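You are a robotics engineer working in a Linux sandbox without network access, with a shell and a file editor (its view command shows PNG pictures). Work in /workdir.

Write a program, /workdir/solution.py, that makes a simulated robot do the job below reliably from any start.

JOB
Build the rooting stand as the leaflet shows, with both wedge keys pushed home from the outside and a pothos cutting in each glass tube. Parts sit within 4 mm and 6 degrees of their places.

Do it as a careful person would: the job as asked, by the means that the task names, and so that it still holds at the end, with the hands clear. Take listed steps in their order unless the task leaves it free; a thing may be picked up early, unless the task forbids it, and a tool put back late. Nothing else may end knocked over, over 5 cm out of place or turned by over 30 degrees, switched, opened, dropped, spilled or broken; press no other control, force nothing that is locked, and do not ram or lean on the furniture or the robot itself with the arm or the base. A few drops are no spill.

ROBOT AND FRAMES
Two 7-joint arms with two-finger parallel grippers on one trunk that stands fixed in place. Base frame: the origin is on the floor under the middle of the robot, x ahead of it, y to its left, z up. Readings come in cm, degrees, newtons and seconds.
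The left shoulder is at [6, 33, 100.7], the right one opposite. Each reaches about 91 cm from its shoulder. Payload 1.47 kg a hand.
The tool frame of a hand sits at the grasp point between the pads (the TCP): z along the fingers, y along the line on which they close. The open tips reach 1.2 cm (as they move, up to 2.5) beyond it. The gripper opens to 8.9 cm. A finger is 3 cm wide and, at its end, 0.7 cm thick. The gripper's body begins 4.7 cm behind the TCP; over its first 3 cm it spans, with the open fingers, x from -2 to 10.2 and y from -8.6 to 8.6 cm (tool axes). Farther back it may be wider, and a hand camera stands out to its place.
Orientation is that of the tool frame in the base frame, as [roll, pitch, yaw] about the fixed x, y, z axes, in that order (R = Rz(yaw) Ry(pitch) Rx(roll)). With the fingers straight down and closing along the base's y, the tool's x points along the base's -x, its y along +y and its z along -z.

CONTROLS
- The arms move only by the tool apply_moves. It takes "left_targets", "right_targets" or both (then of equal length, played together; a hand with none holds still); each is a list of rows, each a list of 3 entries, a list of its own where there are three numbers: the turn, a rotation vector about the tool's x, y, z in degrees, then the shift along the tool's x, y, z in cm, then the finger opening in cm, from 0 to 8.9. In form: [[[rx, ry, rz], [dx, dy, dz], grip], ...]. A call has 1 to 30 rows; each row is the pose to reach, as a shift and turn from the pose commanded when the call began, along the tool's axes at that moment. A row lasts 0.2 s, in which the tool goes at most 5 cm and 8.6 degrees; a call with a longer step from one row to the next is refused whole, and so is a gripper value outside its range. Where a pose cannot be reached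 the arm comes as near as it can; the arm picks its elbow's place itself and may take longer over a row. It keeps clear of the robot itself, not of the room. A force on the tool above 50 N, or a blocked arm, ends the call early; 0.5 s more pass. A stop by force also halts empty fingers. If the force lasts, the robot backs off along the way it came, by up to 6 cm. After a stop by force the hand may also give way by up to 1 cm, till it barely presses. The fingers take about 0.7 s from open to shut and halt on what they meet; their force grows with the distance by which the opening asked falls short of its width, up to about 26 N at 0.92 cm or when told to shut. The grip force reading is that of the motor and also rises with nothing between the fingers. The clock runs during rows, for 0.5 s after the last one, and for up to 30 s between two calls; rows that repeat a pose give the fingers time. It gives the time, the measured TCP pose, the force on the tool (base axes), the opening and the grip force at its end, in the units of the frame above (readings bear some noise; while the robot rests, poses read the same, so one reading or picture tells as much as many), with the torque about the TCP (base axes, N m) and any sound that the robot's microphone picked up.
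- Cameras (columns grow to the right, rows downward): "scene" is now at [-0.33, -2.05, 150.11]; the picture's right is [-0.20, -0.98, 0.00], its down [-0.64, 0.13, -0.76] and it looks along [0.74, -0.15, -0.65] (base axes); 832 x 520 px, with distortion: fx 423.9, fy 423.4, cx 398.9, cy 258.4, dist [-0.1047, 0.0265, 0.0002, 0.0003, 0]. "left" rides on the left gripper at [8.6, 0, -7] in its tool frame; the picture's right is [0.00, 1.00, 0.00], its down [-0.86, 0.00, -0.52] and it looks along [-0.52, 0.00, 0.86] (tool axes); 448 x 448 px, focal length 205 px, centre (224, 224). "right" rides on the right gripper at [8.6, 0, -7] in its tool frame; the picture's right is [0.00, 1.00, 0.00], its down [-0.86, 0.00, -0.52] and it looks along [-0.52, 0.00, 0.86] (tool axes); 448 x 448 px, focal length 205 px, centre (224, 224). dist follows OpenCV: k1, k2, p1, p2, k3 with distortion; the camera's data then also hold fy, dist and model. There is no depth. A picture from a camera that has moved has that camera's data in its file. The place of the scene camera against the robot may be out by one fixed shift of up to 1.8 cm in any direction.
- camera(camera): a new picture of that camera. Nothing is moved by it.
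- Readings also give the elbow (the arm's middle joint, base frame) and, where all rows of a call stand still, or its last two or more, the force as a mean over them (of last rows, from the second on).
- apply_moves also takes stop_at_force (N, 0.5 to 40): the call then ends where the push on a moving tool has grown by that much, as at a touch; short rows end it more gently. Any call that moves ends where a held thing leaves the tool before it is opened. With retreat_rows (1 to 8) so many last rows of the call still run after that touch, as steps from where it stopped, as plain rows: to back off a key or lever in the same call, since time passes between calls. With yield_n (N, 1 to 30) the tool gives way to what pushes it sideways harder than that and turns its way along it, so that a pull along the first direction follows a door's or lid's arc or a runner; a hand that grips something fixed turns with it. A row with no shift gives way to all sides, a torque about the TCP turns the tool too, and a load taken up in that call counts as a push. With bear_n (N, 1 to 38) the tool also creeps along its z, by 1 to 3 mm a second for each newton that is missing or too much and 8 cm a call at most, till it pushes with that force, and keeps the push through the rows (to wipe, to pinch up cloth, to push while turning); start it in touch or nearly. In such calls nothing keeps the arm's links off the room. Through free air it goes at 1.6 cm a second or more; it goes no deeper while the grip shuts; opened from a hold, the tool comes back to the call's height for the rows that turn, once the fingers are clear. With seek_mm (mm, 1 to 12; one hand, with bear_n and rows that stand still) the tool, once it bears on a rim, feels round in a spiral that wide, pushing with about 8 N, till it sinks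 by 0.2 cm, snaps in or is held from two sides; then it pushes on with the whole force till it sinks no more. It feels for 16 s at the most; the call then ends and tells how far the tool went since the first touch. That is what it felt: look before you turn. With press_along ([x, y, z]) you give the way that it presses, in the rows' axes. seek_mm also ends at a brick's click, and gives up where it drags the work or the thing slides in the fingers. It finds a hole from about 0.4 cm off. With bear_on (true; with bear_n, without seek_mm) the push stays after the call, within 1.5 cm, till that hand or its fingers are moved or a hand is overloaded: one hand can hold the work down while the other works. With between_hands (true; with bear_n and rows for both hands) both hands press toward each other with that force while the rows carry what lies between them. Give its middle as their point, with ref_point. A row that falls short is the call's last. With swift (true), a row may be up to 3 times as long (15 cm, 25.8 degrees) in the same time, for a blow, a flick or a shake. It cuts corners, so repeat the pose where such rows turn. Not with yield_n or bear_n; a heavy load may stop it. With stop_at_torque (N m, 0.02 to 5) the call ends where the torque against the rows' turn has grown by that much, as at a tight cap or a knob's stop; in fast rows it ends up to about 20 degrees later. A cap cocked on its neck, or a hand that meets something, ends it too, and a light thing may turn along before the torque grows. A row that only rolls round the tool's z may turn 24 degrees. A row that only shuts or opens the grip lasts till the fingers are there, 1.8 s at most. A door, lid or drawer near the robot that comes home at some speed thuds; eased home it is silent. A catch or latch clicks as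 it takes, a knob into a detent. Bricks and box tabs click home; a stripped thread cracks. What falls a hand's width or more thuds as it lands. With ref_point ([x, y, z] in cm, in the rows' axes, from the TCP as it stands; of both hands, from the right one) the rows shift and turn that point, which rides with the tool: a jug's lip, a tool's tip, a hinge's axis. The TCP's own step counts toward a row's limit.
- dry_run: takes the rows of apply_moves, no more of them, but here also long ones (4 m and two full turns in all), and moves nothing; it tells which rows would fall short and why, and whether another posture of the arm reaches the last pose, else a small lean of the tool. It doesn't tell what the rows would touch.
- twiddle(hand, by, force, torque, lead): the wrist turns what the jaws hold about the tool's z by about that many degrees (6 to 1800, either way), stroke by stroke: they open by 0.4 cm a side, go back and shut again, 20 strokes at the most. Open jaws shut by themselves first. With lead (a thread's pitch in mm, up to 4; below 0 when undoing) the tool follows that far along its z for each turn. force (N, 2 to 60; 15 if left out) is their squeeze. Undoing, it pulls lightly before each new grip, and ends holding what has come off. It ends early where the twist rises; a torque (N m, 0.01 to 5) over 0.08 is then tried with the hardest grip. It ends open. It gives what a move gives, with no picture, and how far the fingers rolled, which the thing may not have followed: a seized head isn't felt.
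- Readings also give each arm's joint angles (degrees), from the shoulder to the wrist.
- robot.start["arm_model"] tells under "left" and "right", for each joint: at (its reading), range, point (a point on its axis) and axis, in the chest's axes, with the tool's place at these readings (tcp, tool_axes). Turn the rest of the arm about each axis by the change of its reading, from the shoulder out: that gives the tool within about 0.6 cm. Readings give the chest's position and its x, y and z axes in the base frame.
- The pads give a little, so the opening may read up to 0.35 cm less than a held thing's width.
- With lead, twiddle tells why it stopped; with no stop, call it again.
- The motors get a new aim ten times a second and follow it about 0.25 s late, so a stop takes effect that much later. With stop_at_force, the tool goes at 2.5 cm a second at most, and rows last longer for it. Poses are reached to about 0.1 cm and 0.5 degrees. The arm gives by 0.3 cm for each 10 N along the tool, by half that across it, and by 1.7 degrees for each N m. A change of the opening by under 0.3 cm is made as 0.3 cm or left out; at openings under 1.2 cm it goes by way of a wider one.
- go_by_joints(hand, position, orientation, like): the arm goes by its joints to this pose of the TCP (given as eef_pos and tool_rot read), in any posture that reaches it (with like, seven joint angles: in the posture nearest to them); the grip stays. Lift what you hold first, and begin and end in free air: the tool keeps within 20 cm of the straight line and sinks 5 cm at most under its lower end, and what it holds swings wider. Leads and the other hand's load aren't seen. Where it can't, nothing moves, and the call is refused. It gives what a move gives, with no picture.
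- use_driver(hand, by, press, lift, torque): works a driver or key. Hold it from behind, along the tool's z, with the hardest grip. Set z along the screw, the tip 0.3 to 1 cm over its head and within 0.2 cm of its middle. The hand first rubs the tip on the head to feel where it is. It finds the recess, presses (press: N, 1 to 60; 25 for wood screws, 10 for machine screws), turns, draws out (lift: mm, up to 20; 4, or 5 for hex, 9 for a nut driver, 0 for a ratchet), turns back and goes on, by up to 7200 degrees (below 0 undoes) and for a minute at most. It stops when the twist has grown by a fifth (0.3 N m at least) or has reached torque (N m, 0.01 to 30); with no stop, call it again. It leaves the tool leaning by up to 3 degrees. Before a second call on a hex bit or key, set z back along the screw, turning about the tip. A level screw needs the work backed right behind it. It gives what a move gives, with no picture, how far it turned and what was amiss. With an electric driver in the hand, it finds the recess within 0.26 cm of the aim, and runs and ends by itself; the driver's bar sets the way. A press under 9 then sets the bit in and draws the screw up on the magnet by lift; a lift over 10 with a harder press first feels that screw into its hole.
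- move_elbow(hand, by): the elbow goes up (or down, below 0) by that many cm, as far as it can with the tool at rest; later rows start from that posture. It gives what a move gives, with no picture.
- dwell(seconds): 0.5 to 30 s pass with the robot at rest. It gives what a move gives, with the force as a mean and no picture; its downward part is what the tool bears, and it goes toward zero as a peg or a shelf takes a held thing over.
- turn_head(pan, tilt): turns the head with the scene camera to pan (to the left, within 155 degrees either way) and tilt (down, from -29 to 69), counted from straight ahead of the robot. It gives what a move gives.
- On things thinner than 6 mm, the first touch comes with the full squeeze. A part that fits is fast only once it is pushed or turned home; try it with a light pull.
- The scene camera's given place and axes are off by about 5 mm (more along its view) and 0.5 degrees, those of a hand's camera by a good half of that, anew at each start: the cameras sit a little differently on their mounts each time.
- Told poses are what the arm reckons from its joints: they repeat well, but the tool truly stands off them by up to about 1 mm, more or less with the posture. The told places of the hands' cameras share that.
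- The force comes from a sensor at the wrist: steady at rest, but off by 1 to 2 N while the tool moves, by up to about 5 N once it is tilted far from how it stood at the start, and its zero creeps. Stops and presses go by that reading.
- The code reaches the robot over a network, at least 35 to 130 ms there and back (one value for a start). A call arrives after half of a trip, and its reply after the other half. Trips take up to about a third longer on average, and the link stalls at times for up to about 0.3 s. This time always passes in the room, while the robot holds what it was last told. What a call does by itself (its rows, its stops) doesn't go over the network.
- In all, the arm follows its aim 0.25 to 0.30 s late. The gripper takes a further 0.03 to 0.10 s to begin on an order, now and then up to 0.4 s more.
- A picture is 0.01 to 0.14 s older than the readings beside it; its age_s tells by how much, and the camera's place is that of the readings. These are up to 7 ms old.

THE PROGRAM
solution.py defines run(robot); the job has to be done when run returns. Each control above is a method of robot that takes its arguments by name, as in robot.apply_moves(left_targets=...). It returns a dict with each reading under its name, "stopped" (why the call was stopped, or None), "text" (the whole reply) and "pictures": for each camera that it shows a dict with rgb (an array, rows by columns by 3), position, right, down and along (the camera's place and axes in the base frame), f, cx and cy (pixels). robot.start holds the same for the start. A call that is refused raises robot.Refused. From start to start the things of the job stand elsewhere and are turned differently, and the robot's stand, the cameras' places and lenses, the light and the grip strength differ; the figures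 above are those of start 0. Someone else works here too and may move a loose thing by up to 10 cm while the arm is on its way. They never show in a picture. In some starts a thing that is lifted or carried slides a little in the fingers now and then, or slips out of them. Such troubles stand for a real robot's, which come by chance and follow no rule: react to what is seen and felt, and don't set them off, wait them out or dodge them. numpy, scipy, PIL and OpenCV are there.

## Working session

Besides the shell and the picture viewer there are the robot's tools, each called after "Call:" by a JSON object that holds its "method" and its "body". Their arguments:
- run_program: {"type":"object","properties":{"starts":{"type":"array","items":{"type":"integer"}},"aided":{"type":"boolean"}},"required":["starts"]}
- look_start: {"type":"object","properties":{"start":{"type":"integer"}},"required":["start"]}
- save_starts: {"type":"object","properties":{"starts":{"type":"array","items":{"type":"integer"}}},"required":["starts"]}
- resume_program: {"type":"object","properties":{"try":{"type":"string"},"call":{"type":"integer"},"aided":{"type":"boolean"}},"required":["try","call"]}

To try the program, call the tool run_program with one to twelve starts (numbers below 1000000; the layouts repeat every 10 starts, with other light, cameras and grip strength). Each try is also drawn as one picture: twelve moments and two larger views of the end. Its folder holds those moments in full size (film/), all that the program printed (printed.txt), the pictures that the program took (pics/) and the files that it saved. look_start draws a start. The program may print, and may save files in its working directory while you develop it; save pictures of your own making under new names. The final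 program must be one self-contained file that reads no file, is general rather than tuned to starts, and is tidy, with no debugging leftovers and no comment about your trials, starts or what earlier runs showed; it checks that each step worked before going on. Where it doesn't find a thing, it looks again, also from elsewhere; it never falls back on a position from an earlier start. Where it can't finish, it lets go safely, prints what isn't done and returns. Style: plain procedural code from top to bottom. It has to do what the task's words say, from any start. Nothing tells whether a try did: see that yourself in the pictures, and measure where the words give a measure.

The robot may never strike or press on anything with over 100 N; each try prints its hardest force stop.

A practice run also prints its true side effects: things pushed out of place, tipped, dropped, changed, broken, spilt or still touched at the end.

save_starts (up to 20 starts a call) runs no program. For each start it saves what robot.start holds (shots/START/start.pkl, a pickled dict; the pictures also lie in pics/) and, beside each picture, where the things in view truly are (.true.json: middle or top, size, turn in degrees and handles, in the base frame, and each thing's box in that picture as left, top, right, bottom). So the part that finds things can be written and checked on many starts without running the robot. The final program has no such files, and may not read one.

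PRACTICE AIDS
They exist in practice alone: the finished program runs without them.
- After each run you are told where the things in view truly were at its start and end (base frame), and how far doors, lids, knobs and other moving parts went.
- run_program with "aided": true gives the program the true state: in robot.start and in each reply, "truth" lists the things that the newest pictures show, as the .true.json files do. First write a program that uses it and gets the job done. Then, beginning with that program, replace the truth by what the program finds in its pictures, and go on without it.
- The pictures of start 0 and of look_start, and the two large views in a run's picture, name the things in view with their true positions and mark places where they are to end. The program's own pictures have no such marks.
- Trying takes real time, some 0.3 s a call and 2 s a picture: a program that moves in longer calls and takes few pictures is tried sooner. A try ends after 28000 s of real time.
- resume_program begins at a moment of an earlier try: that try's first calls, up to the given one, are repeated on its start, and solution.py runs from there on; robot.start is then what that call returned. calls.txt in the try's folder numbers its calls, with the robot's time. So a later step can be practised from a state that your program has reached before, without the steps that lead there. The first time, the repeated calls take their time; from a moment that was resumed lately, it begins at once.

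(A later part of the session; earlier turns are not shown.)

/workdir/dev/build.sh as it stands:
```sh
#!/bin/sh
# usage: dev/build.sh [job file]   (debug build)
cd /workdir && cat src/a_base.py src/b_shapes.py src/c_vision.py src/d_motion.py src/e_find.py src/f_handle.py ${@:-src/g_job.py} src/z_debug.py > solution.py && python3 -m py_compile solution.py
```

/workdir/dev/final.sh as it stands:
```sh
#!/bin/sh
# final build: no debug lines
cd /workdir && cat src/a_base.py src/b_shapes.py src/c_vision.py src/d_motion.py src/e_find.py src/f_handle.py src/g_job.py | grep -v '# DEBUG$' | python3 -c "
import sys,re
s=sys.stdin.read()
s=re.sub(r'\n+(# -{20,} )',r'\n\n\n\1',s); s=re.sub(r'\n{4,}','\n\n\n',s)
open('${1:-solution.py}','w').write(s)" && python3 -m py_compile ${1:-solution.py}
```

```bash
cd /workdir && n=$(grep -n "does not go in" runs/026_start211/dbg.txt | head -1 | cut -d: -f1); sed -n "$((n-62)),$((n+22))p" runs/026_start211/dbg.txt | sed -E 's/ +/ /g; s/\[[-0-9 ]+\] elb [0-9]+//; s/stopped in row.*/STOP/' | cut -c1-170
```

```text
 there? base 0.93 0.94 224 1 [-0. -0.03 -0.01] 0.09
 sits upright 1 [0.82 0.61 0.46 0.28] [0.01 0.01 0.03]
 option upright 2 left az 4 tilt 10 worth 1.10 cost 0.10
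#67 103.4 move l [62.43 -8.41 98.75] e [-0.09 0.07 -0.09] [0.0 0.1 -0.0] F [0.4 0.0 -0.2] [-0.01 0.03 -0.02] w 2.97 elb 124 
#68 106.3 travel l [71.00 35.87 98.75] e [-0.01 -0.10 0.04] [-0.1 -0.0 0.1] F [-0.1 0.1 0.4] [-0.01 0.00 -0.01] w 2.97  
#69 108.1 move l [71.00 35.87 95.49] e [-0.02 0.02 0.04] [-0.1 -0.0 0.1] F [-0.1 0.2 0.3] [-0.03 0.00 -0.01] w 2.97 elb 123 
#70 108.1 pic left 021
 lean? upright 2 [0.68 -0.10 -0.05 -0.02 -0.06] False
 there? upright 2 0.82 0.64 51 1 [-0.01 -0.04 -0.05] 0.13
#71 112.4 move l [72.45 35.94 87.10] e [0.01 0.03 0.01] [-0.1 -0.0 -0.0] F [0.0 0.1 0.4] [-0.02 0.02 -0.01] w 2.97 elb 121 
#72 112.4 pic left 022
 there? upright 2 0.71 0.83 83 1 [-0.02 0.02 -0.08] 0.01
#73 113.7 grip l 0 -> 1.2 28.4 [-0.1 0.0 0.4] 
#74 114.9 move l [72.46 35.97 89.58] e [0.06 0.00 0.05] [-0.0 0.0 0.0] F [0.2 0.1 -0.4] [-0.01 0.03 -0.01] w 1.2 elb 121 
#75 114.9 pic left 023
#76 114.9 pic right 024
 held upright 2 [0.76 0.74 0.50 0.61 0.40 0.46 0.37 0.38] 144 [-0.01 -0.01 0.02] [0.02 -0.07 0.02]
 across left [0.00 -0.01 0.00]
#77 118.7 move l [69.93 13.70 90.56] e [0.02 0.00 -0.01] [-0.2 -0.1 0.0] F [-0.1 0.2 -0.4] [-0.04 -0.01 -0.01] w 1.2 elb 121 
#78 118.7 pic left 025
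 there? base 0.80 0.82 199 1 [-0.01 -0.03 -0.04] 0.27
#79 118.7 pic right 026
 held upright 2 [0.74 0.72 0.62 0.51 0.44 0.31 0.38 0.39] 148 [-0.01 -0.07 0.05] [0.07 -0.07 0.00]
#80 120.2 move l [69.79 13.68 89.58] e [0.04 0.05 0.02] [-0.1 -0.0 -0.2] F [0.0 0.0 -0.3] [0.00 0.00 0.00] w 1.2 elb 121 
#81 122.4 move l [69.79 13.68 88.63] e [0.07 0.05 0.41] [-0.1 -0.0 -0.2] F [0.0 0.2 0.6] [0.03 0.05 0.00] w 1.2  STOP
 tap upright 2 1.5 (0, 0) [0.07 0.03 1.36] [-0.06 -0.01 -0.23]
#82 123.4 move l [69.71 13.68 89.58] e [-0.01 -0.03 -0.02] [0.1 -0.4 0.2] F [2.0 0.5 -1.1] [0.05 -0.24 -0.02] w 1.2 elb 121 
#83 124.7 move l [69.71 13.68 88.63] e [0.01 -0.02 0.87] [0.0 -0.2 0.2] F [0.8 0.8 -0.9] [0.05 -0.12 -0.02] w 1.2  STOP
 tap upright 2 1.5 (-1, 0) [-0.03 -0.01 1.82] [0.03 -0.22 0.18]
#84 125.5 move l [69.87 13.68 89.58] e [-0.06 -0.04 0.03] [0.2 0.3 0.1] F [0.4 0.2 -0.1] [0.03 -0.09 -0.01] w 1.2 elb 121 
#85 127.5 move l [69.87 13.68 88.63] e [-0.03 -0.04 0.44] [0.1 0.4 0.2] F [0.2 0.3 0.3] [-0.02 0.02 -0.01] w 1.2  STOP
 tap upright 2 1.5 (1, 0) [-0.04 -0.01 1.39] [0.15 0.38 0.20]
#86 128.5 move l [69.79 13.76 89.58] e [0.03 -0.02 -0.05] [0.0 -0.1 0.1] F [0.0 -0.4 -0.2] [-0.04 0.03 -0.02] w 1.2 elb 121 
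#87 130.7 move l [69.79 13.76 88.63] e [0.02 -0.01 0.39] [0.1 -0.1 0.2] F [-0.2 0.0 0.5] [-0.04 0.03 -0.01] w 1.2  STOP
 tap upright 2 1.5 (0, 1) [0.04 0.10 1.34] [0.13 -0.12 0.20]
#88 131.8 move l [69.79 13.60 89.58] e [-0.02 0.07 -0.03] [-0.1 -0.0 -0.2] F [0.3 1.5 -0.9] [0.25 0.05 0.02] w 1.2 elb 121 
#89 133.9 move l [69.79 13.60 88.63] e [-0.03 0.07 0.41] [-0.2 -0.0 -0.3] F [-0.1 1.1 0.6] [0.16 0.04 0.02] w 1.2  STOP
 tap upright 2 1.5 (0, -1) [-0.03 -0.05 1.36] [-0.16 -0.01 -0.25]
#90 134.9 move l [69.71 13.76 89.58] e [0.03 -0.06 0.02] [-0.3 -0.1 -0.4] F [0.1 0.6 -0.6] [0.09 0.03 0.00] w 1.2 elb 121 
#91 136.8 move l [69.71 13.76 88.63] e [0.01 -0.02 0.40] [-0.4 -0.1 -0.3] F [0.1 0.4 0.5] [0.00 0.02 -0.01] w 1.2  STOP
 tap upright 2 1.5 (-1, 1) [-0.05 -0.03 1.35] [-0.36 -0.10 -0.29]
#92 137.8 move l [69.87 13.60 89.58] e [0.01 -0.02 0.03] [0.2 0.1 0.2] F [-0.5 0.2 -0.1] [0.03 0.09 -0.01] w 1.2 elb 121 
#93 139.8 move l [69.87 13.60 88.63] e [-0.04 0.02 0.41] [0.1 -0.0 0.2] F [-0.1 0.0 0.6] [0.02 0.05 -0.01] w 1.2  STOP
 tap upright 2 1.5 (1, -1) [0.04 -0.03 1.36] [0.13 -0.02 0.20]
#94 140.8 move l [69.71 13.60 89.58] e [0.09 -0.00 -0.05] [0.2 -0.1 0.1] F [0.0 0.7 -0.6] [0.03 -0.01 -0.02] w 1.2 elb 121 
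#95 142.8 move l [69.71 13.60 88.63] e [0.11 -0.03 0.41] [0.3 -0.1 0.1] F [0.2 0.9 0.6] [0.09 0.04 -0.02] w 1.2  STOP
 tap upright 2 1.5 (-1, -1) [0.05 -0.04 1.36] [0.33 -0.13 0.14]
#96 143.8 move l [69.87 13.76 89.58] e [-0.05 -0.02 -0.03] [-0.3 0.3 -0.2] F [0.6 0.5 0.1] [0.03 0.03 -0.02] w 1.2 elb 121 
#97 145.7 move l [69.87 13.76 88.63] e [-0.00 -0.03 0.44] [-0.3 0.4 -0.2] F [0.0 0.3 0.4] [-0.01 0.01 -0.01] w 1.2  STOP
 tap upright 2 1.5 (1, 1) [-0.01 -0.03 1.39] [-0.34 0.40 -0.18]
#98 146.7 move l [69.63 13.68 89.58] e [-0.00 0.01 -0.06] [0.1 -0.4 -0.2] F [1.9 -0.1 -1.2] [-0.02 -0.18 -0.01] w 1.2 elb 121 
#99 148.8 move l [69.63 13.68 88.63] e [0.04 -0.01 0.40] [0.1 -0.2 -0.2] F [1.2 0.2 0.9] [-0.03 -0.06 -0.01] w 1.2  STOP
 tap upright 2 1.5 (-2, 0) [-0.08 0.01 1.35] [0.13 -0.22 -0.20]
#100 149.8 move l [69.95 13.68 89.58] e [-0.02 0.04 0.01] [0.0 0.4 0.3] F [-0.2 0.1 0.0] [-0.07 0.06 -0.02] w 1.2 elb 121 
#101 151.8 move l [69.95 13.68 88.63] e [-0.09 0.04 0.42] [0.0 0.1 0.3] F [-1.1 0.2 0.2] [-0.02 0.21 -0.02] w 1.2  STOP
 tap upright 2 1.5 (2, 0) [0.05 0.05 1.37] [0.04 0.08 0.28]
#102 152.9 move l [69.79 13.84 89.58] e [0.04 -0.01 -0.05] [-0.2 -0.0 -0.3] F [-0.9 -0.6 -0.8] [-0.13 0.13 -0.01] w 1.2 elb 121 
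#103 154.9 move l [69.79 13.84 88.63] e [0.06 -0.06 0.43] [0.0 -0.2 -0.2] F [-0.2 -0.3 1.0] [-0.06 0.11 -0.01] w 1.2  STOP
 tap upright 2 1.5 (0, 2) [0.10 0.10 1.38] [0.03 -0.22 -0.22]
#104 156.0 move l [69.79 13.52 89.58] e [0.04 0.11 -0.00] [0.2 -0.0 0.3] F [0.3 0.6 -0.3] [0.15 0.11 -0.01] w 1.2 elb 121 
#105 158.0 move l [69.79 13.52 88.63] e [0.05 0.13 0.40] [-0.1 -0.1 0.3] F [0.0 1.1 0.5] [0.13 0.02 -0.02] w 1.2  STOP
 tap upright 2 1.5 (0, -2) [0.07 -0.05 1.35] [-0.07 -0.11 0.27]
TROUBLE the upright 2 does not go in
#106 159.6 move l [69.80 13.68 90.48] e [0.01 -0.08 -0.00] [0.0 0.3 -0.2] F [0.2 0.4 -0.3] [-0.06 0.04 -0.01] w 1.2 elb 121 
#107 159.6 pic left 027
 there? base 0.86 0.87 200 1 [-0.02 0.03 -0.01] 0.13
#108 159.6 pic right 028
 held upright 2 [0.51 0.50 0.53 0.63 0.74 0.61 0.53 0.47] 140 [-0.01 -0.04 -1.37] [0.20 -0.02 0.01]
#109 160.9 move l [69.70 13.72 90.98] e [0.02 -0.12 -0.02] [0.1 0.5 -0.3] F [0.1 0.2 0.0] [-0.03 0.03 -0.01] w 1.2 elb 121 
#110 163.2 move l [69.70 13.72 90.03] e [0.07 -0.10 0.20] [0.2 0.2 -0.3] F [0.8 0.7 -0.5] [0.00 -0.10 -0.01] w 1.2  STOP
 tap upright 2 1.5 (0, 0) [0.03 -0.07 1.15] [0.16 0.18 -0.33]
#111 164.3 move l [69.70 13.72 89.58] e [-0.05 -0.00 0.18] [-0.1 -0.2 0.1] F [1.8 -0.5 0.3] [-0.06 -0.19 -0.01] w 1.2 elb 122 
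#112 167.4 move l [69.70 13.72 88.18] e [0.03 0.01 0.88] [0.1 0.1 0.2] F [1.4 -0.1 0.9] [0.02 -0.06 -0.01] w 1.2  STOP
 end upright 2 [0.01 0.02 -0.02] [0.05 0.09 0.16]
#113 168.4 grip l 3.0 -> 3.05 0.0 [0.3 0.0 0.3] 
#114 170.2 move l [68.23 13.79 97.43] e [-0.11 0.05 -0.04] [0.0 0.0 0.0] F [0.4 0.2 0.0] [-0.03 0.06 -0.01] w 3.05 elb 124 
#115 170.2 pic left 029
 there? base 0.91 0.92 211 1 [0.03 0.02 0. ] -0.15
 sits upright 2 [0.73 0.64 0.43 0.39] [-0.01 0.01 -0.02]
 option wide rail left az 4 tilt 45 worth 1.20 cost 0.00
 option wide rail left az 4 tilt 45 worth 1.20 cost 0.00
#116 171.2 move l [68.23 13.79 98.77] e [-0.06 0.08 -0.09] [0.1 -0.0 0.0] F [0.2 0.1 0.0] [-0.02 0.03 -0.01] w 3.05 elb 124 
#117 173.5 travel l [49.50 8.60 98.77] e [0.00 -0.01 0.04] [0.1 -0.1 0.1] F [0.4 -0.1 0.5] [0.00 0.10 -0.01] w 3.05  
#118 174.9 grip l 3.4 -> 3.44 0.1 [0.2 0.1 0.0] 
#119 176.9 move l [49.50 8.60 82.01] e [0.03 -0.09 0.00] [0.1 0.0 0.1] F [0.3 0.2 -0.1] [-0.02 0.04 -0.05] w 3.44 elb 128 
```

```bash
cd /workdir && rm -rf src_v5 && cp -r src src_v5 && dev/final.sh && grep -n -i -E "dbg|debug|truth|open\(|pickle|import " solution.py; wc -l solution.py; awk 'length>120' solution.py | wc -l; python3 - <<'EOF'
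import ast,re
src=open('/workdir/solution.py').read()
t=ast.parse(src)
names=[n.name for n in t.body if isinstance(n,(ast.FunctionDef,ast.ClassDef))]
for n in t.body:
    if isinstance(n,ast.Assign):
        for x in ast.walk(n.targets[0]):
            if isinstance(x,ast.Name): names.append(x.id)
print('unused:',[n for n in names if len(re.findall(r'\b'+n+r'\b',src))<2])
print('dups:',{n for n in names if names.count(n)>1})
EOF
md5sum solution.py
```

```text
5:from itertools import product
7:import cv2
8:import numpy as np
9:from scipy.optimize import least_squares
10:from scipy.spatial import ConvexHull
11:from scipy.spatial.transform import Rotation
1723 solution.py
0
unused: ['run']
dups: set()
b9771a71aaab8cddb637dec756dc2242  solution.py
```

Call:
{"method": "run_program", "body": {"starts": [300,311,322,333,344,355,366,377,388,399]}}

```text
start 300: the program ran to its end; ended at 712 s after 431 calls; force stops 0; side effects: none; picture: runs/027_start300/film.png
truly, at the start (base frame, cm): stand base middle [70.0, 6.4, 75.2], turned -91.0 degrees; stepped upright middle [71.5, 32.1, 81.7], turned -85.0 degrees; wedge key middle [60.5, 22.4, 75.2], turned -118.0 degrees; stepped upright middle [72.0, 26.5, 81.7], turned -85.0 degrees; wedge key middle [56.8, 34.0, 75.2], turned 88.0 degrees; wide rail middle [56.8, 4.7, 74.7], turned -92.0 degrees; long rail middle [79.6, 1.4, 74.7], turned -92.0 degrees; glass tube middle [53.9, -14.6, 81.3], turned -95.0 degrees; pothos cutting middle [61.7, -31.2, 82.4], turned -22.0 degrees; glass tube middle [59.3, -15.1, 81.3], turned -95.0 degrees; pothos cutting middle [67.1, -31.3, 82.4], turned 18.0 degrees; glass tube middle [64.7, -15.6, 81.3], turned -95.0 degrees; pothos cutting middle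 [72.5, -31.5, 82.4], turned -7.0 degrees; glass tube middle [70.1, -16.1, 81.3], turned -95.0 degrees; pothos cutting middle [77.9, -31.7, 82.4], turned 8.0 degrees; tube holder middle [62.0, -15.3, 75.5], turned -95.0 degrees
truly, at the end (base frame, cm): stand base middle [70.0, 6.4, 75.2], turned -91.0 degrees; stepped upright middle [70.2, 17.6, 82.3], turned -91.0 degrees; wedge key middle [69.7, -5.1, 88.1], turned -92.0 degrees; stepped upright middle [69.8, -4.8, 82.3], turned -92.0 degrees; wedge key middle [70.1, 17.8, 88.1], turned 89.0 degrees; wide rail middle [70.0, 6.4, 80.5], turned -91.0 degrees; long rail middle [70.0, 6.4, 86.2], turned -91.0 degrees; glass tube middle [70.1, 13.5, 81.5], turned -91.0 degrees; pothos cutting middle [70.1, 13.6, 89.3], turned -21.0 degrees; glass tube middle [70.0, 8.7, 81.5], turned -91.0 degrees; pothos cutting middle [70.0, 8.8, 89.3], turned 18.0 degrees; glass tube middle [70.0, 3.9, 81.5], turned -91.0 degrees; pothos cutting middle [70.0, 4.0, 89.3], turned -7.0 degrees; glass tube middle [69.8, -0.7, 81.5], turned -87.0 degrees; pothos cutting middle [69.8, -0.8, 89.3], turned 9.0 degrees; cutting holder middle [69.8, -31.4, 77.7], turned -92.0 degrees
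Try 1: the tube 4 slipped out of the fingers
The rooting stand is built.

start 311: the program ran to its end; ended at 698 s after 444 calls; force stops 0; side effects: none; picture: runs/027_start311/film.png
truly, at the start (base frame, cm): stand base middle [69.9, 2.5, 75.2], turned -93.0 degrees; stepped upright middle [72.9, 36.0, 81.7], turned -86.0 degrees; wedge key middle [65.8, 21.3, 75.2], turned -114.0 degrees; stepped upright middle [73.3, 30.4, 81.7], turned -86.0 degrees; wedge key middle [63.0, 28.8, 75.2], turned 106.0 degrees; wide rail middle [55.1, 8.9, 74.7], turned -86.0 degrees; long rail middle [79.2, 6.4, 74.7], turned -90.0 degrees; glass tube middle [62.2, -18.9, 81.3], turned -85.0 degrees; pothos cutting middle [59.4, -27.4, 82.4], turned -24.0 degrees; glass tube middle [67.6, -18.5, 81.3], turned -85.0 degrees; pothos cutting middle [64.8, -27.8, 82.4], turned 16.0 degrees; glass tube middle [73.0, -18.0, 81.3], turned -85.0 degrees; pothos cutting middle [70.2, -28.1, 82.4], turned -9.0 degrees; glass tube middle [78.4, -17.6, 81.3], turned -85.0 degrees; pothos cutting middle [75.6, -28.5, 82.4], turned 6.0 degrees; cutting holder middle [67.5, -28.0, 77.7], turned -94.0 degrees
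truly, at the end (base frame, cm): stand base middle [69.9, 2.5, 75.2], turned -93.0 degrees; stepped upright middle [70.3, 13.7, 82.3], turned -92.0 degrees; wedge key middle [69.3, -9.0, 88.1], turned -93.0 degrees; stepped upright middle [69.4, -8.8, 82.3], turned -93.0 degrees; wedge key middle [70.3, 13.9, 88.1], turned 88.0 degrees; wide rail middle [69.9, 2.5, 80.5], turned -93.0 degrees; long rail middle [69.8, 2.5, 86.2], turned -93.0 degrees; glass tube middle [70.2, 9.7, 81.5], turned -84.0 degrees; pothos cutting middle [70.2, 9.7, 89.3], turned -22.0 degrees; glass tube middle [70.0, 4.8, 81.5], turned -93.0 degrees; pothos cutting middle [70.1, 4.8, 89.3], turned 10.0 degrees; glass tube middle [69.8, 0.1, 81.5], turned -82.0 degrees; pothos cutting middle [69.8, 0.1, 89.3], turned -8.0 degrees; glass tube middle [69.5, -4.7, 81.5], turned -93.0 degrees; pothos cutting middle [69.5, -4.7, 89.3], turned 8.0 degrees; cutting holder middle [67.5, -28.0, 77.7], turned -94.0 degrees
Try 1: the long rail slipped out of the fingers
Try 2: the long rail slid in the fingers and was put back
The rooting stand is built.

start 322: the program ran to its end; ended at 614 s after 386 calls; force stops 0; side effects: none; picture: runs/027_start322/film.png
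truly, at the start (base frame, cm): stand base middle [70.3, 4.9, 75.2], turned -99.0 degrees; stepped upright middle [71.3, 33.9, 81.7], turned -91.0 degrees; wedge key middle [56.8, 27.0, 75.2], turned -78.0 degrees; stepped upright middle [71.2, 28.3, 81.7], turned -91.0 degrees; wedge key middle [64.6, 35.8, 75.2], turned 91.0 degrees; wide rail middle [55.0, 8.4, 74.7], turned -90.0 degrees; long rail middle [81.0, 4.0, 74.7], turned -90.0 degrees; glass tube middle [55.8, -18.5, 81.3], turned -77.0 degrees; pothos cutting middle [58.7, -26.3, 82.4], turned -27.0 degrees; glass tube middle [61.1, -17.3, 81.3], turned -77.0 degrees; pothos cutting middle [64.0, -27.0, 82.4], turned 13.0 degrees; glass tube middle [66.3, -16.0, 81.3], turned -77.0 degrees; pothos cutting middle [69.4, -27.7, 82.4], turned -12.0 degrees; glass tube middle [71.6, -14.7, 81.3], turned -77.0 degrees; pothos cutting middle [74.7, -28.4, 82.4], turned 3.0 degrees; tube holder middle [63.7, -16.6, 75.5], turned -77.0 degrees
truly, at the end (base frame, cm): stand base middle [70.3, 4.9, 75.2], turned -99.0 degrees; stepped upright middle [72.0, 16.0, 82.3], turned -98.0 degrees; wedge key middle [68.6, -6.4, 88.1], turned -99.0 degrees; stepped upright middle [68.6, -6.2, 82.4], turned -98.0 degrees; wedge key middle [72.1, 16.2, 88.1], turned 82.0 degrees; wide rail middle [70.3, 4.9, 80.6], turned -99.0 degrees; long rail middle [70.3, 4.9, 86.3], turned -98.0 degrees; glass tube middle [71.3, 12.1, 81.5], turned -99.0 degrees; pothos cutting middle [71.4, 12.1, 89.3], turned -29.0 degrees; glass tube middle [70.7, 7.2, 81.5], turned -99.0 degrees; pothos cutting middle [70.7, 7.3, 89.3], turned 11.0 degrees; glass tube middle [70.0, 2.5, 81.5], turned -98.0 degrees; pothos cutting middle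 [70.0, 2.6, 89.3], turned -15.0 degrees; glass tube middle [69.3, -2.2, 81.5], turned -98.0 degrees; pothos cutting middle [69.3, -2.3, 89.3], turned 2.0 degrees; cutting holder middle [66.7, -27.3, 77.7], turned -98.0 degrees
The rooting stand is built.

start 333: the program ran to its end; ended at 633 s after 401 calls; force stops 0; side effects: none; picture: runs/027_start333/film.png
truly, at the start (base frame, cm): stand base middle [69.8, 4.5, 75.2], turned -93.0 degrees; stepped upright middle [70.3, 34.7, 81.7], turned -70.0 degrees; wedge key middle [59.3, 23.7, 75.2], turned -83.0 degrees; stepped upright middle [72.2, 29.4, 81.7], turned -70.0 degrees; wedge key middle [62.2, 36.2, 75.2], turned 118.0 degrees; wide rail middle [55.2, 6.1, 74.7], turned -100.0 degrees; long rail middle [81.3, 5.7, 74.7], turned -88.0 degrees; glass tube middle [52.6, -16.8, 81.3], turned -89.0 degrees; pothos cutting middle [60.2, -30.1, 82.4], turned -24.0 degrees; glass tube middle [58.0, -16.7, 81.3], turned -89.0 degrees; pothos cutting middle [65.6, -30.4, 82.4], turned 16.0 degrees; glass tube middle [63.4, -16.6, 81.3], turned -89.0 degrees; pothos cutting middle [71.0, -30.8, 82.4], turned -9.0 degrees; glass tube middle [68.8, -16.5, 81.3], turned -89.0 degrees; pothos cutting middle [76.4, -31.2, 82.4], turned 6.0 degrees; brown box right front ear middle [54.9, -61.3, 74.1], turned to -0.0 degrees (shut 90.0, open 0.0)
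truly, at the end (base frame, cm): stand base middle [69.8, 4.5, 75.2], turned -93.0 degrees; stepped upright middle [70.5, 15.7, 82.3], turned -94.0 degrees; wedge key middle [69.1, -6.9, 88.1], turned -94.0 degrees; stepped upright middle [69.1, -6.7, 82.3], turned -94.0 degrees; wedge key middle [70.5, 16.0, 88.1], turned 86.0 degrees; wide rail middle [69.8, 4.5, 80.6], turned -94.0 degrees; long rail middle [69.8, 4.5, 86.2], turned -94.0 degrees; glass tube middle [70.3, 11.8, 81.5], turned -94.0 degrees; pothos cutting middle [70.3, 11.8, 89.3], turned -24.0 degrees; glass tube middle [69.9, 6.9, 81.5], turned -93.0 degrees; pothos cutting middle [70.0, 6.9, 89.3], turned 16.0 degrees; glass tube middle [69.7, 2.1, 81.5], turned -93.0 degrees; pothos cutting middle [69.7, 2.2, 89.3], turned -9.0 degrees; glass tube middle [69.4, -2.7, 81.5], turned -94.0 degrees; pothos cutting middle [69.4, -2.7, 89.3], turned 7.0 degrees; cutting holder middle [68.3, -30.6, 77.7], turned -94.0 degrees
truly, parts that move: brown box right front ear turns from 90 (shut) to 0 (open) degrees: -0 at the start, -0 to -0 on the way, -0 at the end
The rooting stand is built.

start 344: the program ran to its end; ended at 647 s after 386 calls; force stops 0; side effects: none; picture: runs/027_start344/film.png
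truly, at the start (base frame, cm): stand base middle [70.2, 3.8, 75.2], turned -99.0 degrees; stepped upright middle [72.1, 34.4, 81.7], turned -95.0 degrees; wedge key middle [57.1, 27.6, 75.2], turned -118.0 degrees; stepped upright middle [71.5, 28.8, 81.7], turned -95.0 degrees; wedge key middle [53.0, 25.8, 75.2], turned 95.0 degrees; wide rail middle [58.1, 6.6, 74.7], turned -86.0 degrees; long rail middle [81.9, -2.3, 74.7], turned -90.0 degrees; glass tube middle [56.8, -19.3, 81.3], turned -84.0 degrees; pothos cutting middle [53.4, -29.5, 82.4], turned -19.0 degrees; glass tube middle [62.2, -18.7, 81.3], turned -84.0 degrees; pothos cutting middle [58.8, -29.5, 82.4], turned 21.0 degrees; glass tube middle [67.6, -18.2, 81.3], turned -84.0 degrees; pothos cutting middle [64.2, -29.4, 82.4], turned -4.0 degrees; glass tube middle [72.9, -17.6, 81.3], turned -84.0 degrees; pothos cutting middle [69.6, -29.3, 82.4], turned 11.0 degrees; brown box right front ear middle [54.9, -61.3, 74.1], turned to -0.0 degrees (shut 90.0, open 0.0)
truly, at the end (base frame, cm): stand base middle [70.2, 3.8, 75.2], turned -99.0 degrees; stepped upright middle [71.9, 14.9, 82.3], turned -99.0 degrees; wedge key middle [68.5, -7.5, 88.1], turned -99.0 degrees; stepped upright middle [68.5, -7.3, 82.3], turned -99.0 degrees; wedge key middle [72.0, 15.1, 88.1], turned 81.0 degrees; wide rail middle [70.2, 3.8, 80.5], turned -99.0 degrees; long rail middle [70.3, 3.8, 86.2], turned -99.0 degrees; glass tube middle [71.3, 10.9, 81.6], turned -99.0 degrees; pothos cutting middle [71.3, 11.0, 89.3], turned -32.0 degrees; glass tube middle [70.6, 6.2, 81.5], turned -99.0 degrees; pothos cutting middle [70.6, 6.3, 89.3], turned 9.0 degrees; glass tube middle [69.9, 1.5, 81.5],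 turned -100.0 degrees; pothos cutting middle [69.9, 1.5, 89.3], turned -15.0 degrees; glass tube middle [69.1, -3.3, 81.5], turned -99.0 degrees; pothos cutting middle [69.1, -3.3, 89.3], turned 1.0 degrees; cutting holder middle [61.5, -29.4, 77.7], turned -89.0 degrees
truly, parts that move: brown box right front ear turns from 90 (shut) to 0 (open) degrees: -0 at the start, -0 to -0 on the way, -0 at the end
The rooting stand is built.

start 355: the program ran to its end; ended at 635 s after 389 calls; force stops 0; side effects: none; picture: runs/027_start355/film.png
truly, at the start (base frame, cm): stand base middle [70.2, 5.9, 75.2], turned -89.0 degrees; stepped upright middle [69.1, 32.1, 81.7], turned -81.0 degrees; wedge key middle [56.2, 26.8, 75.2], turned -108.0 degrees; stepped upright middle [69.9, 26.6, 81.7], turned -81.0 degrees; wedge key middle [60.4, 23.6, 75.2], turned 87.0 degrees; wide rail middle [56.8, 5.7, 74.7], turned -93.0 degrees; long rail middle [81.2, 8.2, 74.7], turned -95.0 degrees; glass tube middle [56.1, -14.2, 81.3], turned -104.0 degrees; pothos cutting middle [64.1, -29.3, 82.4], turned -34.0 degrees; glass tube middle [61.3, -15.6, 81.3], turned -104.0 degrees; pothos cutting middle [69.3, -30.6, 82.4], turned 6.0 degrees; glass tube middle [66.5, -16.9, 81.3], turned -104.0 degrees; pothos cutting middle [74.6, -31.9, 82.4], turned -19.0 degrees; glass tube middle [71.8, -18.3, 81.3], turned -104.0 degrees; pothos cutting middle [79.8, -33.2, 82.4], turned -4.0 degrees; brown box right front ear middle [54.9, -61.3, 74.1], turned to -0.0 degrees (shut 90.0, open 0.0)
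truly, at the end (base frame, cm): stand base middle [70.2, 5.9, 75.2], turned -89.0 degrees; stepped upright middle [70.1, 17.1, 82.3], turned -89.0 degrees; wedge key middle [70.3, -5.6, 88.1], turned -89.0 degrees; stepped upright middle [70.3, -5.4, 82.3], turned -90.0 degrees; wedge key middle [70.1, 17.3, 88.1], turned 91.0 degrees; wide rail middle [70.2, 5.9, 80.5], turned -89.0 degrees; long rail middle [70.2, 5.9, 86.2], turned -90.0 degrees; glass tube middle [70.1, 13.1, 81.5], turned -89.0 degrees; pothos cutting middle [70.1, 13.2, 89.3], turned -20.0 degrees; glass tube middle [70.2, 8.3, 81.5], turned -89.0 degrees; pothos cutting middle [70.2, 8.3, 89.3], turned 20.0 degrees; glass tube middle [70.3, 3.5, 81.5], turned -90.0 degrees; pothos cutting middle [70.2, 3.5, 89.3], turned -6.0 degrees; glass tube middle [70.2, -1.3, 81.5], turned -89.0 degrees; pothos cutting middle [70.2, -1.3, 89.3], turned 10.0 degrees; cutting holder middle [72.0, -31.2, 77.7], turned -104.0 degrees
truly, parts that move: brown box right front ear turns from 90 (shut) to 0 (open) degrees: -0 at the start, -0 to -0 on the way, -0 at the end
The rooting stand is built.

start 366: the program ran to its end; ended at 873 s after 560 calls; force stops 0; side effects: none; picture: runs/027_start366/film.png
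truly, at the start (base frame, cm): stand base middle [71.2, 7.3, 75.2], turned -87.0 degrees; stepped upright middle [71.6, 32.0, 81.7], turned -86.0 degrees; wedge key middle [54.5, 24.6, 75.2], turned -95.0 degrees; stepped upright middle [71.9, 26.4, 81.7], turned -86.0 degrees; wedge key middle [63.0, 36.0, 75.2], turned 55.0 degrees; wide rail middle [57.6, 3.1, 74.7], turned -96.0 degrees; long rail middle [81.8, 4.3, 74.7], turned -91.0 degrees; glass tube middle [57.0, -16.0, 81.3], turned -93.0 degrees; pothos cutting middle [61.3, -31.4, 82.4], turned 2.0 degrees; glass tube middle [62.3, -16.3, 81.3], turned -93.0 degrees; pothos cutting middle [66.3, -29.4, 82.4], turned 42.0 degrees; glass tube middle [67.7, -16.6, 81.3], turned -93.0 degrees; pothos cutting middle [71.3, -27.3, 82.4], turned 17.0 degrees; glass tube middle [73.1, -16.9, 81.3], turned -93.0 degrees; pothos cutting middle [76.3, -25.3, 82.4], turned 32.0 degrees; tube holder middle [65.0, -16.4, 75.5], turned -93.0 degrees
truly, at the end (base frame, cm): stand base middle [71.2, 7.3, 75.2], turned -87.0 degrees; stepped upright middle [70.7, 18.5, 82.3], turned -87.0 degrees; wedge key middle [71.8, -4.2, 88.1], turned -88.0 degrees; stepped upright middle [71.8, -3.9, 82.3], turned -87.0 degrees; wedge key middle [70.7, 18.7, 88.1], turned 93.0 degrees; wide rail middle [71.3, 7.3, 80.5], turned -87.0 degrees; long rail middle [71.3, 7.2, 86.2], turned -87.0 degrees; glass tube middle [70.9, 14.5, 81.5], turned -98.0 degrees; pothos cutting middle [61.3, -31.4, 82.4], turned 2.0 degrees; glass tube middle [71.1, 9.6, 81.5], turned -87.0 degrees; pothos cutting middle [66.3, -29.4, 82.4], turned 42.0 degrees; glass tube middle [67.8, -16.5, 81.3], turned -94.0 degrees; pothos cutting middle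 [71.3, -27.3, 82.4], turned 17.0 degrees; glass tube middle [73.1, -16.9, 81.3], turned -93.0 degrees; pothos cutting middle [76.3, -25.3, 82.4], turned 32.0 degrees; cutting holder middle [68.8, -28.3, 77.7], turned -68.0 degrees
Try 1: the tube 3 slipped out of the fingers
Try 2: the tube 3 was not found
Try 3: the tube 3 was not found
Try 4: the tube 3 was not found
Try 5: the tube 3 was not found
Try 6: the tube 3 was not found
Stopped: the tube 3 is not in its place. Not done: tube 3, tube 4, key 1, key 2, cutting 1, cutting 2, cutting 3, cutting 4.

start 377: the program ran to its end; ended at 670 s after 396 calls; force stops 0; side effects: none; picture: runs/027_start377/film.png
truly, at the start (base frame, cm): stand base middle [70.6, 7.7, 75.2], turned -92.0 degrees; stepped upright middle [71.5, 33.3, 81.7], turned -84.0 degrees; wedge key middle [62.4, 20.9, 75.2], turned -92.0 degrees; stepped upright middle [72.1, 27.7, 81.7], turned -84.0 degrees; wedge key middle [59.0, 31.7, 75.2], turned 68.0 degrees; wide rail middle [58.8, 3.6, 74.7], turned -87.0 degrees; long rail middle [81.0, 4.0, 74.7], turned -90.0 degrees; glass tube middle [58.7, -17.5, 81.3], turned -93.0 degrees; pothos cutting middle [58.8, -29.4, 82.4], turned -18.0 degrees; glass tube middle [64.1, -17.8, 81.3], turned -93.0 degrees; pothos cutting middle [64.2, -29.1, 82.4], turned 22.0 degrees; glass tube middle [69.5, -18.1, 81.3], turned -93.0 degrees; pothos cutting middle [69.6, -28.9, 82.4], turned -3.0 degrees; glass tube middle [74.9, -18.4, 81.3], turned -93.0 degrees; pothos cutting middle [75.0, -28.7, 82.4], turned 12.0 degrees; slotted block middle [71.8, 30.5, 74.9], turned -84.0 degrees
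truly, at the end (base frame, cm): stand base middle [70.6, 7.7, 75.2], turned -92.0 degrees; stepped upright middle [71.0, 18.9, 82.3], turned -92.0 degrees; wedge key middle [70.1, -3.7, 88.1], turned -92.0 degrees; stepped upright middle [70.1, -3.5, 82.3], turned -92.0 degrees; wedge key middle [71.0, 19.2, 88.1], turned 88.0 degrees; wide rail middle [70.6, 7.8, 80.5], turned -92.0 degrees; long rail middle [70.6, 7.8, 86.2], turned -92.0 degrees; glass tube middle [70.8, 14.9, 81.5], turned -92.0 degrees; pothos cutting middle [70.8, 15.0, 89.3], turned -24.0 degrees; glass tube middle [70.6, 10.1, 81.5], turned -92.0 degrees; pothos cutting middle [70.7, 10.2, 89.3], turned 18.0 degrees; glass tube middle [70.5, 5.4, 81.5], turned -92.0 degrees; pothos cutting middle [70.5, 5.5, 89.3], turned -9.0 degrees; glass tube middle [70.3, 0.5, 81.5], turned -92.0 degrees; pothos cutting middle [70.3, 0.5, 89.3], turned 8.0 degrees; cutting holder middle [66.9, -29.0, 77.7], turned -88.0 degrees
The rooting stand is built.

start 388: the program ran to its end; ended at 661 s after 412 calls; force stops 0; side effects: none; picture: runs/027_start388/film.png
truly, at the start (base frame, cm): stand base middle [69.2, 2.0, 75.2], turned -88.0 degrees; stepped upright middle [73.3, 35.0, 81.7], turned -88.0 degrees; wedge key middle [68.5, 22.1, 75.2], turned -73.0 degrees; stepped upright middle [73.5, 29.4, 81.7], turned -88.0 degrees; wedge key middle [61.1, 19.7, 75.2], turned 87.0 degrees; wide rail middle [58.2, 1.6, 74.7], turned -85.0 degrees; long rail middle [80.7, 3.3, 74.7], turned -89.0 degrees; glass tube middle [55.8, -18.9, 81.3], turned -91.0 degrees; pothos cutting middle [64.7, -28.1, 82.4], turned -23.0 degrees; glass tube middle [61.2, -19.0, 81.3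], turned -91.0 degrees; pothos cutting middle [70.1, -28.4, 82.4], turned 17.0 degrees; glass tube middle [66.6, -19.0, 81.3], turned -91.0 degrees; pothos cutting middle [75.5, -28.6, 82.4], turned -8.0 degrees; glass tube middle [72.0, -19.1, 81.3], turned -91.0 degrees; pothos cutting middle [80.8, -28.9, 82.4], turned 7.0 degrees; brown box right front ear middle [54.9, -61.3, 74.1], turned to -0.0 degrees (shut 90.0, open 0.0)
truly, at the end (base frame, cm): stand base middle [69.2, 2.0, 75.2], turned -88.0 degrees; stepped upright middle [68.7, 13.1, 82.3], turned -88.0 degrees; wedge key middle [69.6, -9.5, 88.1], turned -88.0 degrees; stepped upright middle [69.6, -9.3, 82.3], turned -88.0 degrees; wedge key middle [68.8, 13.4, 88.1], turned 92.0 degrees; wide rail middle [69.1, 1.9, 80.5], turned -88.0 degrees; long rail middle [69.2, 1.9, 86.2], turned -88.0 degrees; glass tube middle [68.9, 9.2, 81.5], turned -88.0 degrees; pothos cutting middle [68.9, 9.2, 89.3], turned -18.0 degrees; glass tube middle [69.1, 4.3, 81.5], turned -88.0 degrees; pothos cutting middle [69.1, 4.4, 89.3], turned 22.0 degrees; glass tube middle [69.2, -0.5, 81.5], turned -88.0 degrees; pothos cutting middle [69.2, -0.4, 89.3], turned -5.0 degrees; glass tube middle [69.5, -5.2, 81.5], turned -87.0 degrees; pothos cutting middle [69.4, -5.2, 89.3], turned 12.0 degrees; tube holder middle [63.9, -19.0, 75.5], turned -91.0 degrees
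truly, parts that move: brown box right front ear turns from 90 (shut) to 0 (open) degrees: -0 at the start, -0 to -0 on the way, -0 at the end
The rooting stand is built.

start 399: the program ran to its end; ended at 785 s after 461 calls; force stops 0; side effects: none; picture: runs/027_start399/film.png
truly, at the start (base frame, cm): stand base middle [71.8, 8.3, 75.2], turned -89.0 degrees; stepped upright middle [78.7, 33.4, 81.7], turned -120.0 degrees; wedge key middle [56.2, 26.1, 75.2], turned -123.0 degrees; stepped upright middle [75.8, 28.6, 81.7], turned -120.0 degrees; wedge key middle [51.9, 19.0, 75.2], turned 78.0 degrees; wide rail middle [60.0, 4.2, 74.7], turned -83.0 degrees; long rail middle [81.7, -1.8, 74.7], turned -90.0 degrees; glass tube middle [57.4, -14.1, 81.3], turned -89.0 degrees; pothos cutting middle [58.5, -28.6, 82.4], turned -11.0 degrees; glass tube middle [62.8, -14.0, 81.3], turned -89.0 degrees; pothos cutting middle [63.8, -27.7, 82.4], turned 29.0 degrees; glass tube middle [68.2, -13.9, 81.3], turned -89.0 degrees; pothos cutting middle [69.1, -26.9, 82.4], turned 4.0 degrees; glass tube middle [73.6, -13.8, 81.3], turned -89.0 degrees; pothos cutting middle [74.5, -26.0, 82.4], turned 19.0 degrees; cutting holder middle [66.5, -27.3, 77.7], turned -81.0 degrees
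truly, at the end (base frame, cm): stand base middle [71.8, 8.3, 75.2], turned -89.0 degrees; stepped upright middle [71.7, 19.5, 82.3], turned -89.0 degrees; wedge key middle [72.0, -3.2, 88.1], turned -89.0 degrees; stepped upright middle [72.1, -3.0, 82.3], turned -89.0 degrees; wedge key middle [71.7, 19.7, 88.1], turned 91.0 degrees; wide rail middle [71.9, 8.3, 80.5], turned -89.0 degrees; long rail middle [71.9, 8.3, 86.2], turned -89.0 degrees; glass tube middle [71.7, 15.5, 81.5], turned -89.0 degrees; pothos cutting middle [71.7, 15.6, 89.3], turned -19.0 degrees; glass tube middle [71.9, 10.7, 81.5], turned -89.0 degrees; pothos cutting middle [71.9, 10.8, 89.3], turned 21.0 degrees; glass tube middle [72.0, 5.9, 81.5], turned -96.0 degrees; pothos cutting middle [72.0, 6.0, 89.3], turned -5.0 degrees; glass tube middle [72.0, 1.1, 81.5], turned -96.0 degrees; pothos cutting middle [72.0, 1.1, 89.3], turned 11.0 degrees; cutting holder middle [66.5, -27.3, 77.7], turned -80.0 degrees
Try 1: the key 1 slipped out of the fingers
The rooting stand is built.
```

View /workdir/runs/027_start366/film.png

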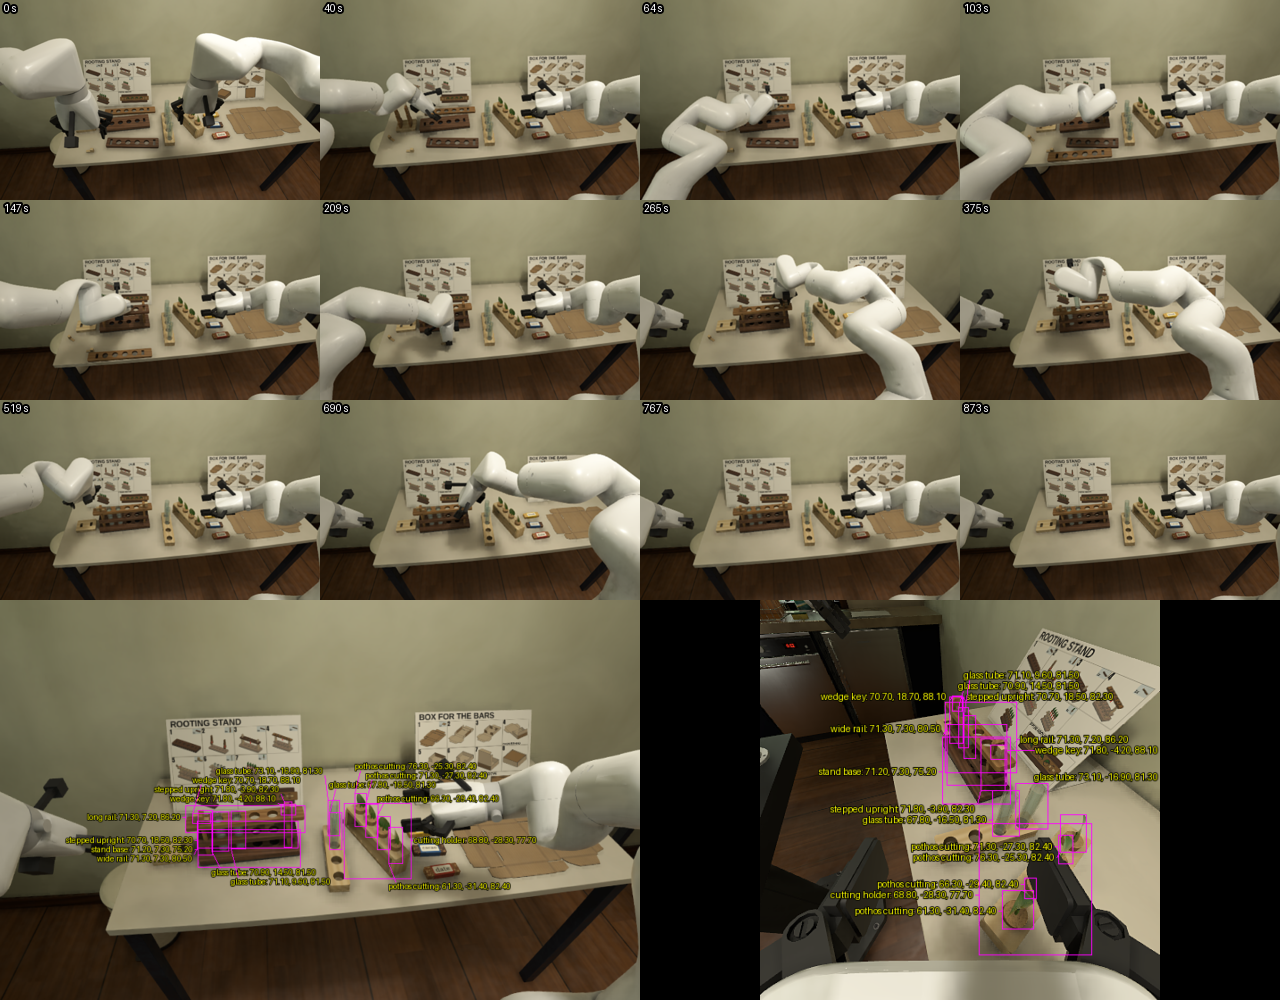

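```bash
cd /workdir && cp solution.py dev/final_027.py
dev/build.sh; ls runs/027_start366 runs/027_start366/pics | head -30; cat dev/see.py dev/lost.py dev/drops.py
```

```text
runs/027_start366:
calls.txt
film
film.png
pics
printed.txt
solution.py

runs/027_start366/pics:
000_left.json
000_left.png
000_right.json
000_right.png
000_scene.json
000_scene.png
006_right.json
006_right.png
009_right.json
009_right.png
011_right.json
011_right.png
016_left.json
016_left.png
020_left.json
020_left.png
023_left.json
023_left.png
029_left.json
029_left.png
034_left.json
# usage: see.py run scale cols pic[:x0,y0,x1,y1][r] ...   (r = raw, no overlay); state is that of the next picture where there is one
exec(open('/workdir/dev/dev0.py').read())
L=load(sys.argv[1]); sc=float(sys.argv[2]); ims=[]
for a in sys.argv[4:]:
    raw=a.endswith('r'); a=a.rstrip('r'); k,*c=a.split(':'); v=restore(L[int(k)])
    if raw: THINGS.clear()
    im=draw(v,scale=sc)
    x0,y0,x1,y1=[int(int(q)*sc) for q in (c[0].split(',') if c else (0,0,448,390))]
    im=im[y0:y1,x0:x1].copy(); cv2.putText(im,k,(4,16),0,.5,(0,255,255),1); ims.append(im)
H=max(i.shape[0] for i in ims);W=max(i.shape[1] for i in ims)
tile([np.pad(i,((0,H-i.shape[0]),(0,W-i.shape[1]),(0,0))) for i in ims],int(sys.argv[3]))
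# lost.py run pic name : search again from the three (or n) pictures from pic on, with the logged state; then the best option
exec(open('/workdir/dev/dev0.py').read()); exec(open('/workdir/src/g_job.py').read())
def dbg(*a): print(*a)
def _f(a,n=2): return np.round(a,n)
L=load(sys.argv[1]); k=int(sys.argv[2]); name=sys.argv[3]; n=int(sys.argv[4]) if len(sys.argv)>4 else 3
V=[view_of(l) for l in L[k:k+n]]; restore(L[k]); S['bare']=L[k]['state']['bare']
t0=time.process_time(); print(search(V,name,[x for x in roots() if x!=name]),S['trials'][:5],time.process_time()-t0); t=THINGS[name]; f=t['shape']
c=apply(t['T'],(f['low']+f['high'])/2); print(c,'tilt',angle_between(t['T'][:3,2],UP),[(x['centre'],x['tilt']) for x in V[0]['truth']+V[-1]['truth'] if x['name']==TRUE[name.rstrip(' 1234')] and np.linalg.norm(c-x['centre'])<5])
if 'seat' in t: print('direct',best_option(name,[seat(name),seat(name,3)]) is not None)
def shift_aside(name,near,pull,turns): print('lay out', free_place(name,near,pull,turns).round(1))
try: lay_out(name,90)
except Trouble as e: print(e)
tile([draw(v,[name],1.2) for v in V],3)
# drops.py prefixes [repeats] : first search after each logged loss, with and without the change map
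import os; os.environ['OMP_NUM_THREADS']='1'
exec(open('/workdir/dev/dev0.py').read()); exec(open('/workdir/src/g_job.py').read())
import glob, multiprocessing as mp; cv2.setNumThreads(1)
def cases(run):
    L=load(run); out=[]; seen=set()
    for k,l in enumerate(L[:-3]):
        for n,t in l['things'].items():
            if t['lost'] and not L[k-1]['things'].get(n,{}).get('lost',True) and k>9 and abs(l['read'][l['cam']+'_grip_width']-8.9)<.2: out.append((run,k,n))
    return out
def work(c):
    run,k,name=c; L=load(run); out='%s %s %d:'%(run[-3:],name,k)
    n=6 if all(l['things'][name]['lost'] for l in L[k:k+6]) else 3
    first=[view_of(l) for l in L[:6]]; V=[view_of(l) for l in L[k:k+n]]
    for use in ([],first):
        out+='  |'
        for r in range(int(sys.argv[2])):
            restore(L[k]); S['bare']=L[k]['state']['bare']; S['surveyed']=use
            ok=search(V,name,[x for x in roots() if x!=name],0.0); t=THINGS[name]; f=t['shape']; m=apply(t['T'],(f['low']+f['high'])/2)
            tr=[x for v in V for x in v['truth'] if x['name']==TRUE[name.rstrip(' 1234')]]; b=min(tr,key=lambda x:np.linalg.norm(m-x['centre']))
            out+=' %.2f%s'%(S['trials'][0][0],'+' if np.linalg.norm(m-b['centre'])<1.5 else '-')
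    return out+' n%d %s %s'%(n,b['centre'],b['tilt'])
C=[c for p in sys.argv[1].split(',') for f in sorted(glob.glob(f'/workdir/runs/{p}*')) for c in cases(f.split('/')[-1])]
with mp.Pool(2) as p:
    for o in p.imap(work,C): print(o,flush=True)
```

Call:
{"method": "run_program", "body": {"starts": [366], "aided": true}}

```text
start 366: the program ran to its end; ended at 669 s after 410 calls; force stops 0; side effects: none; picture: runs/028_start366/film.png
truly, at the start (base frame, cm): stand base middle [71.2, 7.3, 75.2], turned -87.0 degrees; stepped upright middle [71.6, 32.0, 81.7], turned -86.0 degrees; wedge key middle [54.5, 24.6, 75.2], turned -95.0 degrees; stepped upright middle [71.9, 26.4, 81.7], turned -86.0 degrees; wedge key middle [63.0, 36.0, 75.2], turned 55.0 degrees; wide rail middle [57.6, 3.1, 74.7], turned -96.0 degrees; long rail middle [81.8, 4.3, 74.7], turned -91.0 degrees; glass tube middle [57.0, -16.0, 81.3], turned -93.0 degrees; pothos cutting middle [61.3, -31.4, 82.4], turned 2.0 degrees; glass tube middle [62.3, -16.3, 81.3], turned -93.0 degrees; pothos cutting middle [66.3, -29.4, 82.4], turned 42.0 degrees; glass tube middle [67.7, -16.6, 81.3], turned -93.0 degrees; pothos cutting middle [71.3, -27.3, 82.4], turned 17.0 degrees; glass tube middle [73.1, -16.9, 81.3], turned -93.0 degrees; pothos cutting middle [76.3, -25.3, 82.4], turned 32.0 degrees; tube holder middle [65.0, -16.4, 75.5], turned -93.0 degrees
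truly, at the end (base frame, cm): stand base middle [71.2, 7.3, 75.2], turned -87.0 degrees; stepped upright middle [70.7, 18.5, 82.3], turned -87.0 degrees; wedge key middle [71.8, -4.2, 88.1], turned -87.0 degrees; stepped upright middle [71.8, -3.9, 82.3], turned -87.0 degrees; wedge key middle [70.7, 18.7, 88.1], turned 93.0 degrees; wide rail middle [71.2, 7.3, 80.5], turned -87.0 degrees; long rail middle [71.2, 7.3, 86.2], turned -87.0 degrees; glass tube middle [70.9, 14.5, 81.5], turned -87.0 degrees; pothos cutting middle [70.9, 14.5, 89.3], turned -18.0 degrees; glass tube middle [71.1, 9.7, 81.5], turned -92.0 degrees; pothos cutting middle [71.1, 9.7, 89.3], turned 18.0 degrees; glass tube middle [71.3, 4.9, 81.5], turned -84.0 degrees; pothos cutting middle [71.4, 4.9, 89.3], turned -2.0 degrees; glass tube middle [71.6, 0.1, 81.5], turned -87.0 degrees; pothos cutting middle [71.5, 0.1, 89.3], turned 14.0 degrees; cutting holder middle [68.8, -28.4, 77.7], turned -68.0 degrees
Try 1: the long rail slipped out of the fingers
The rooting stand is built.
```

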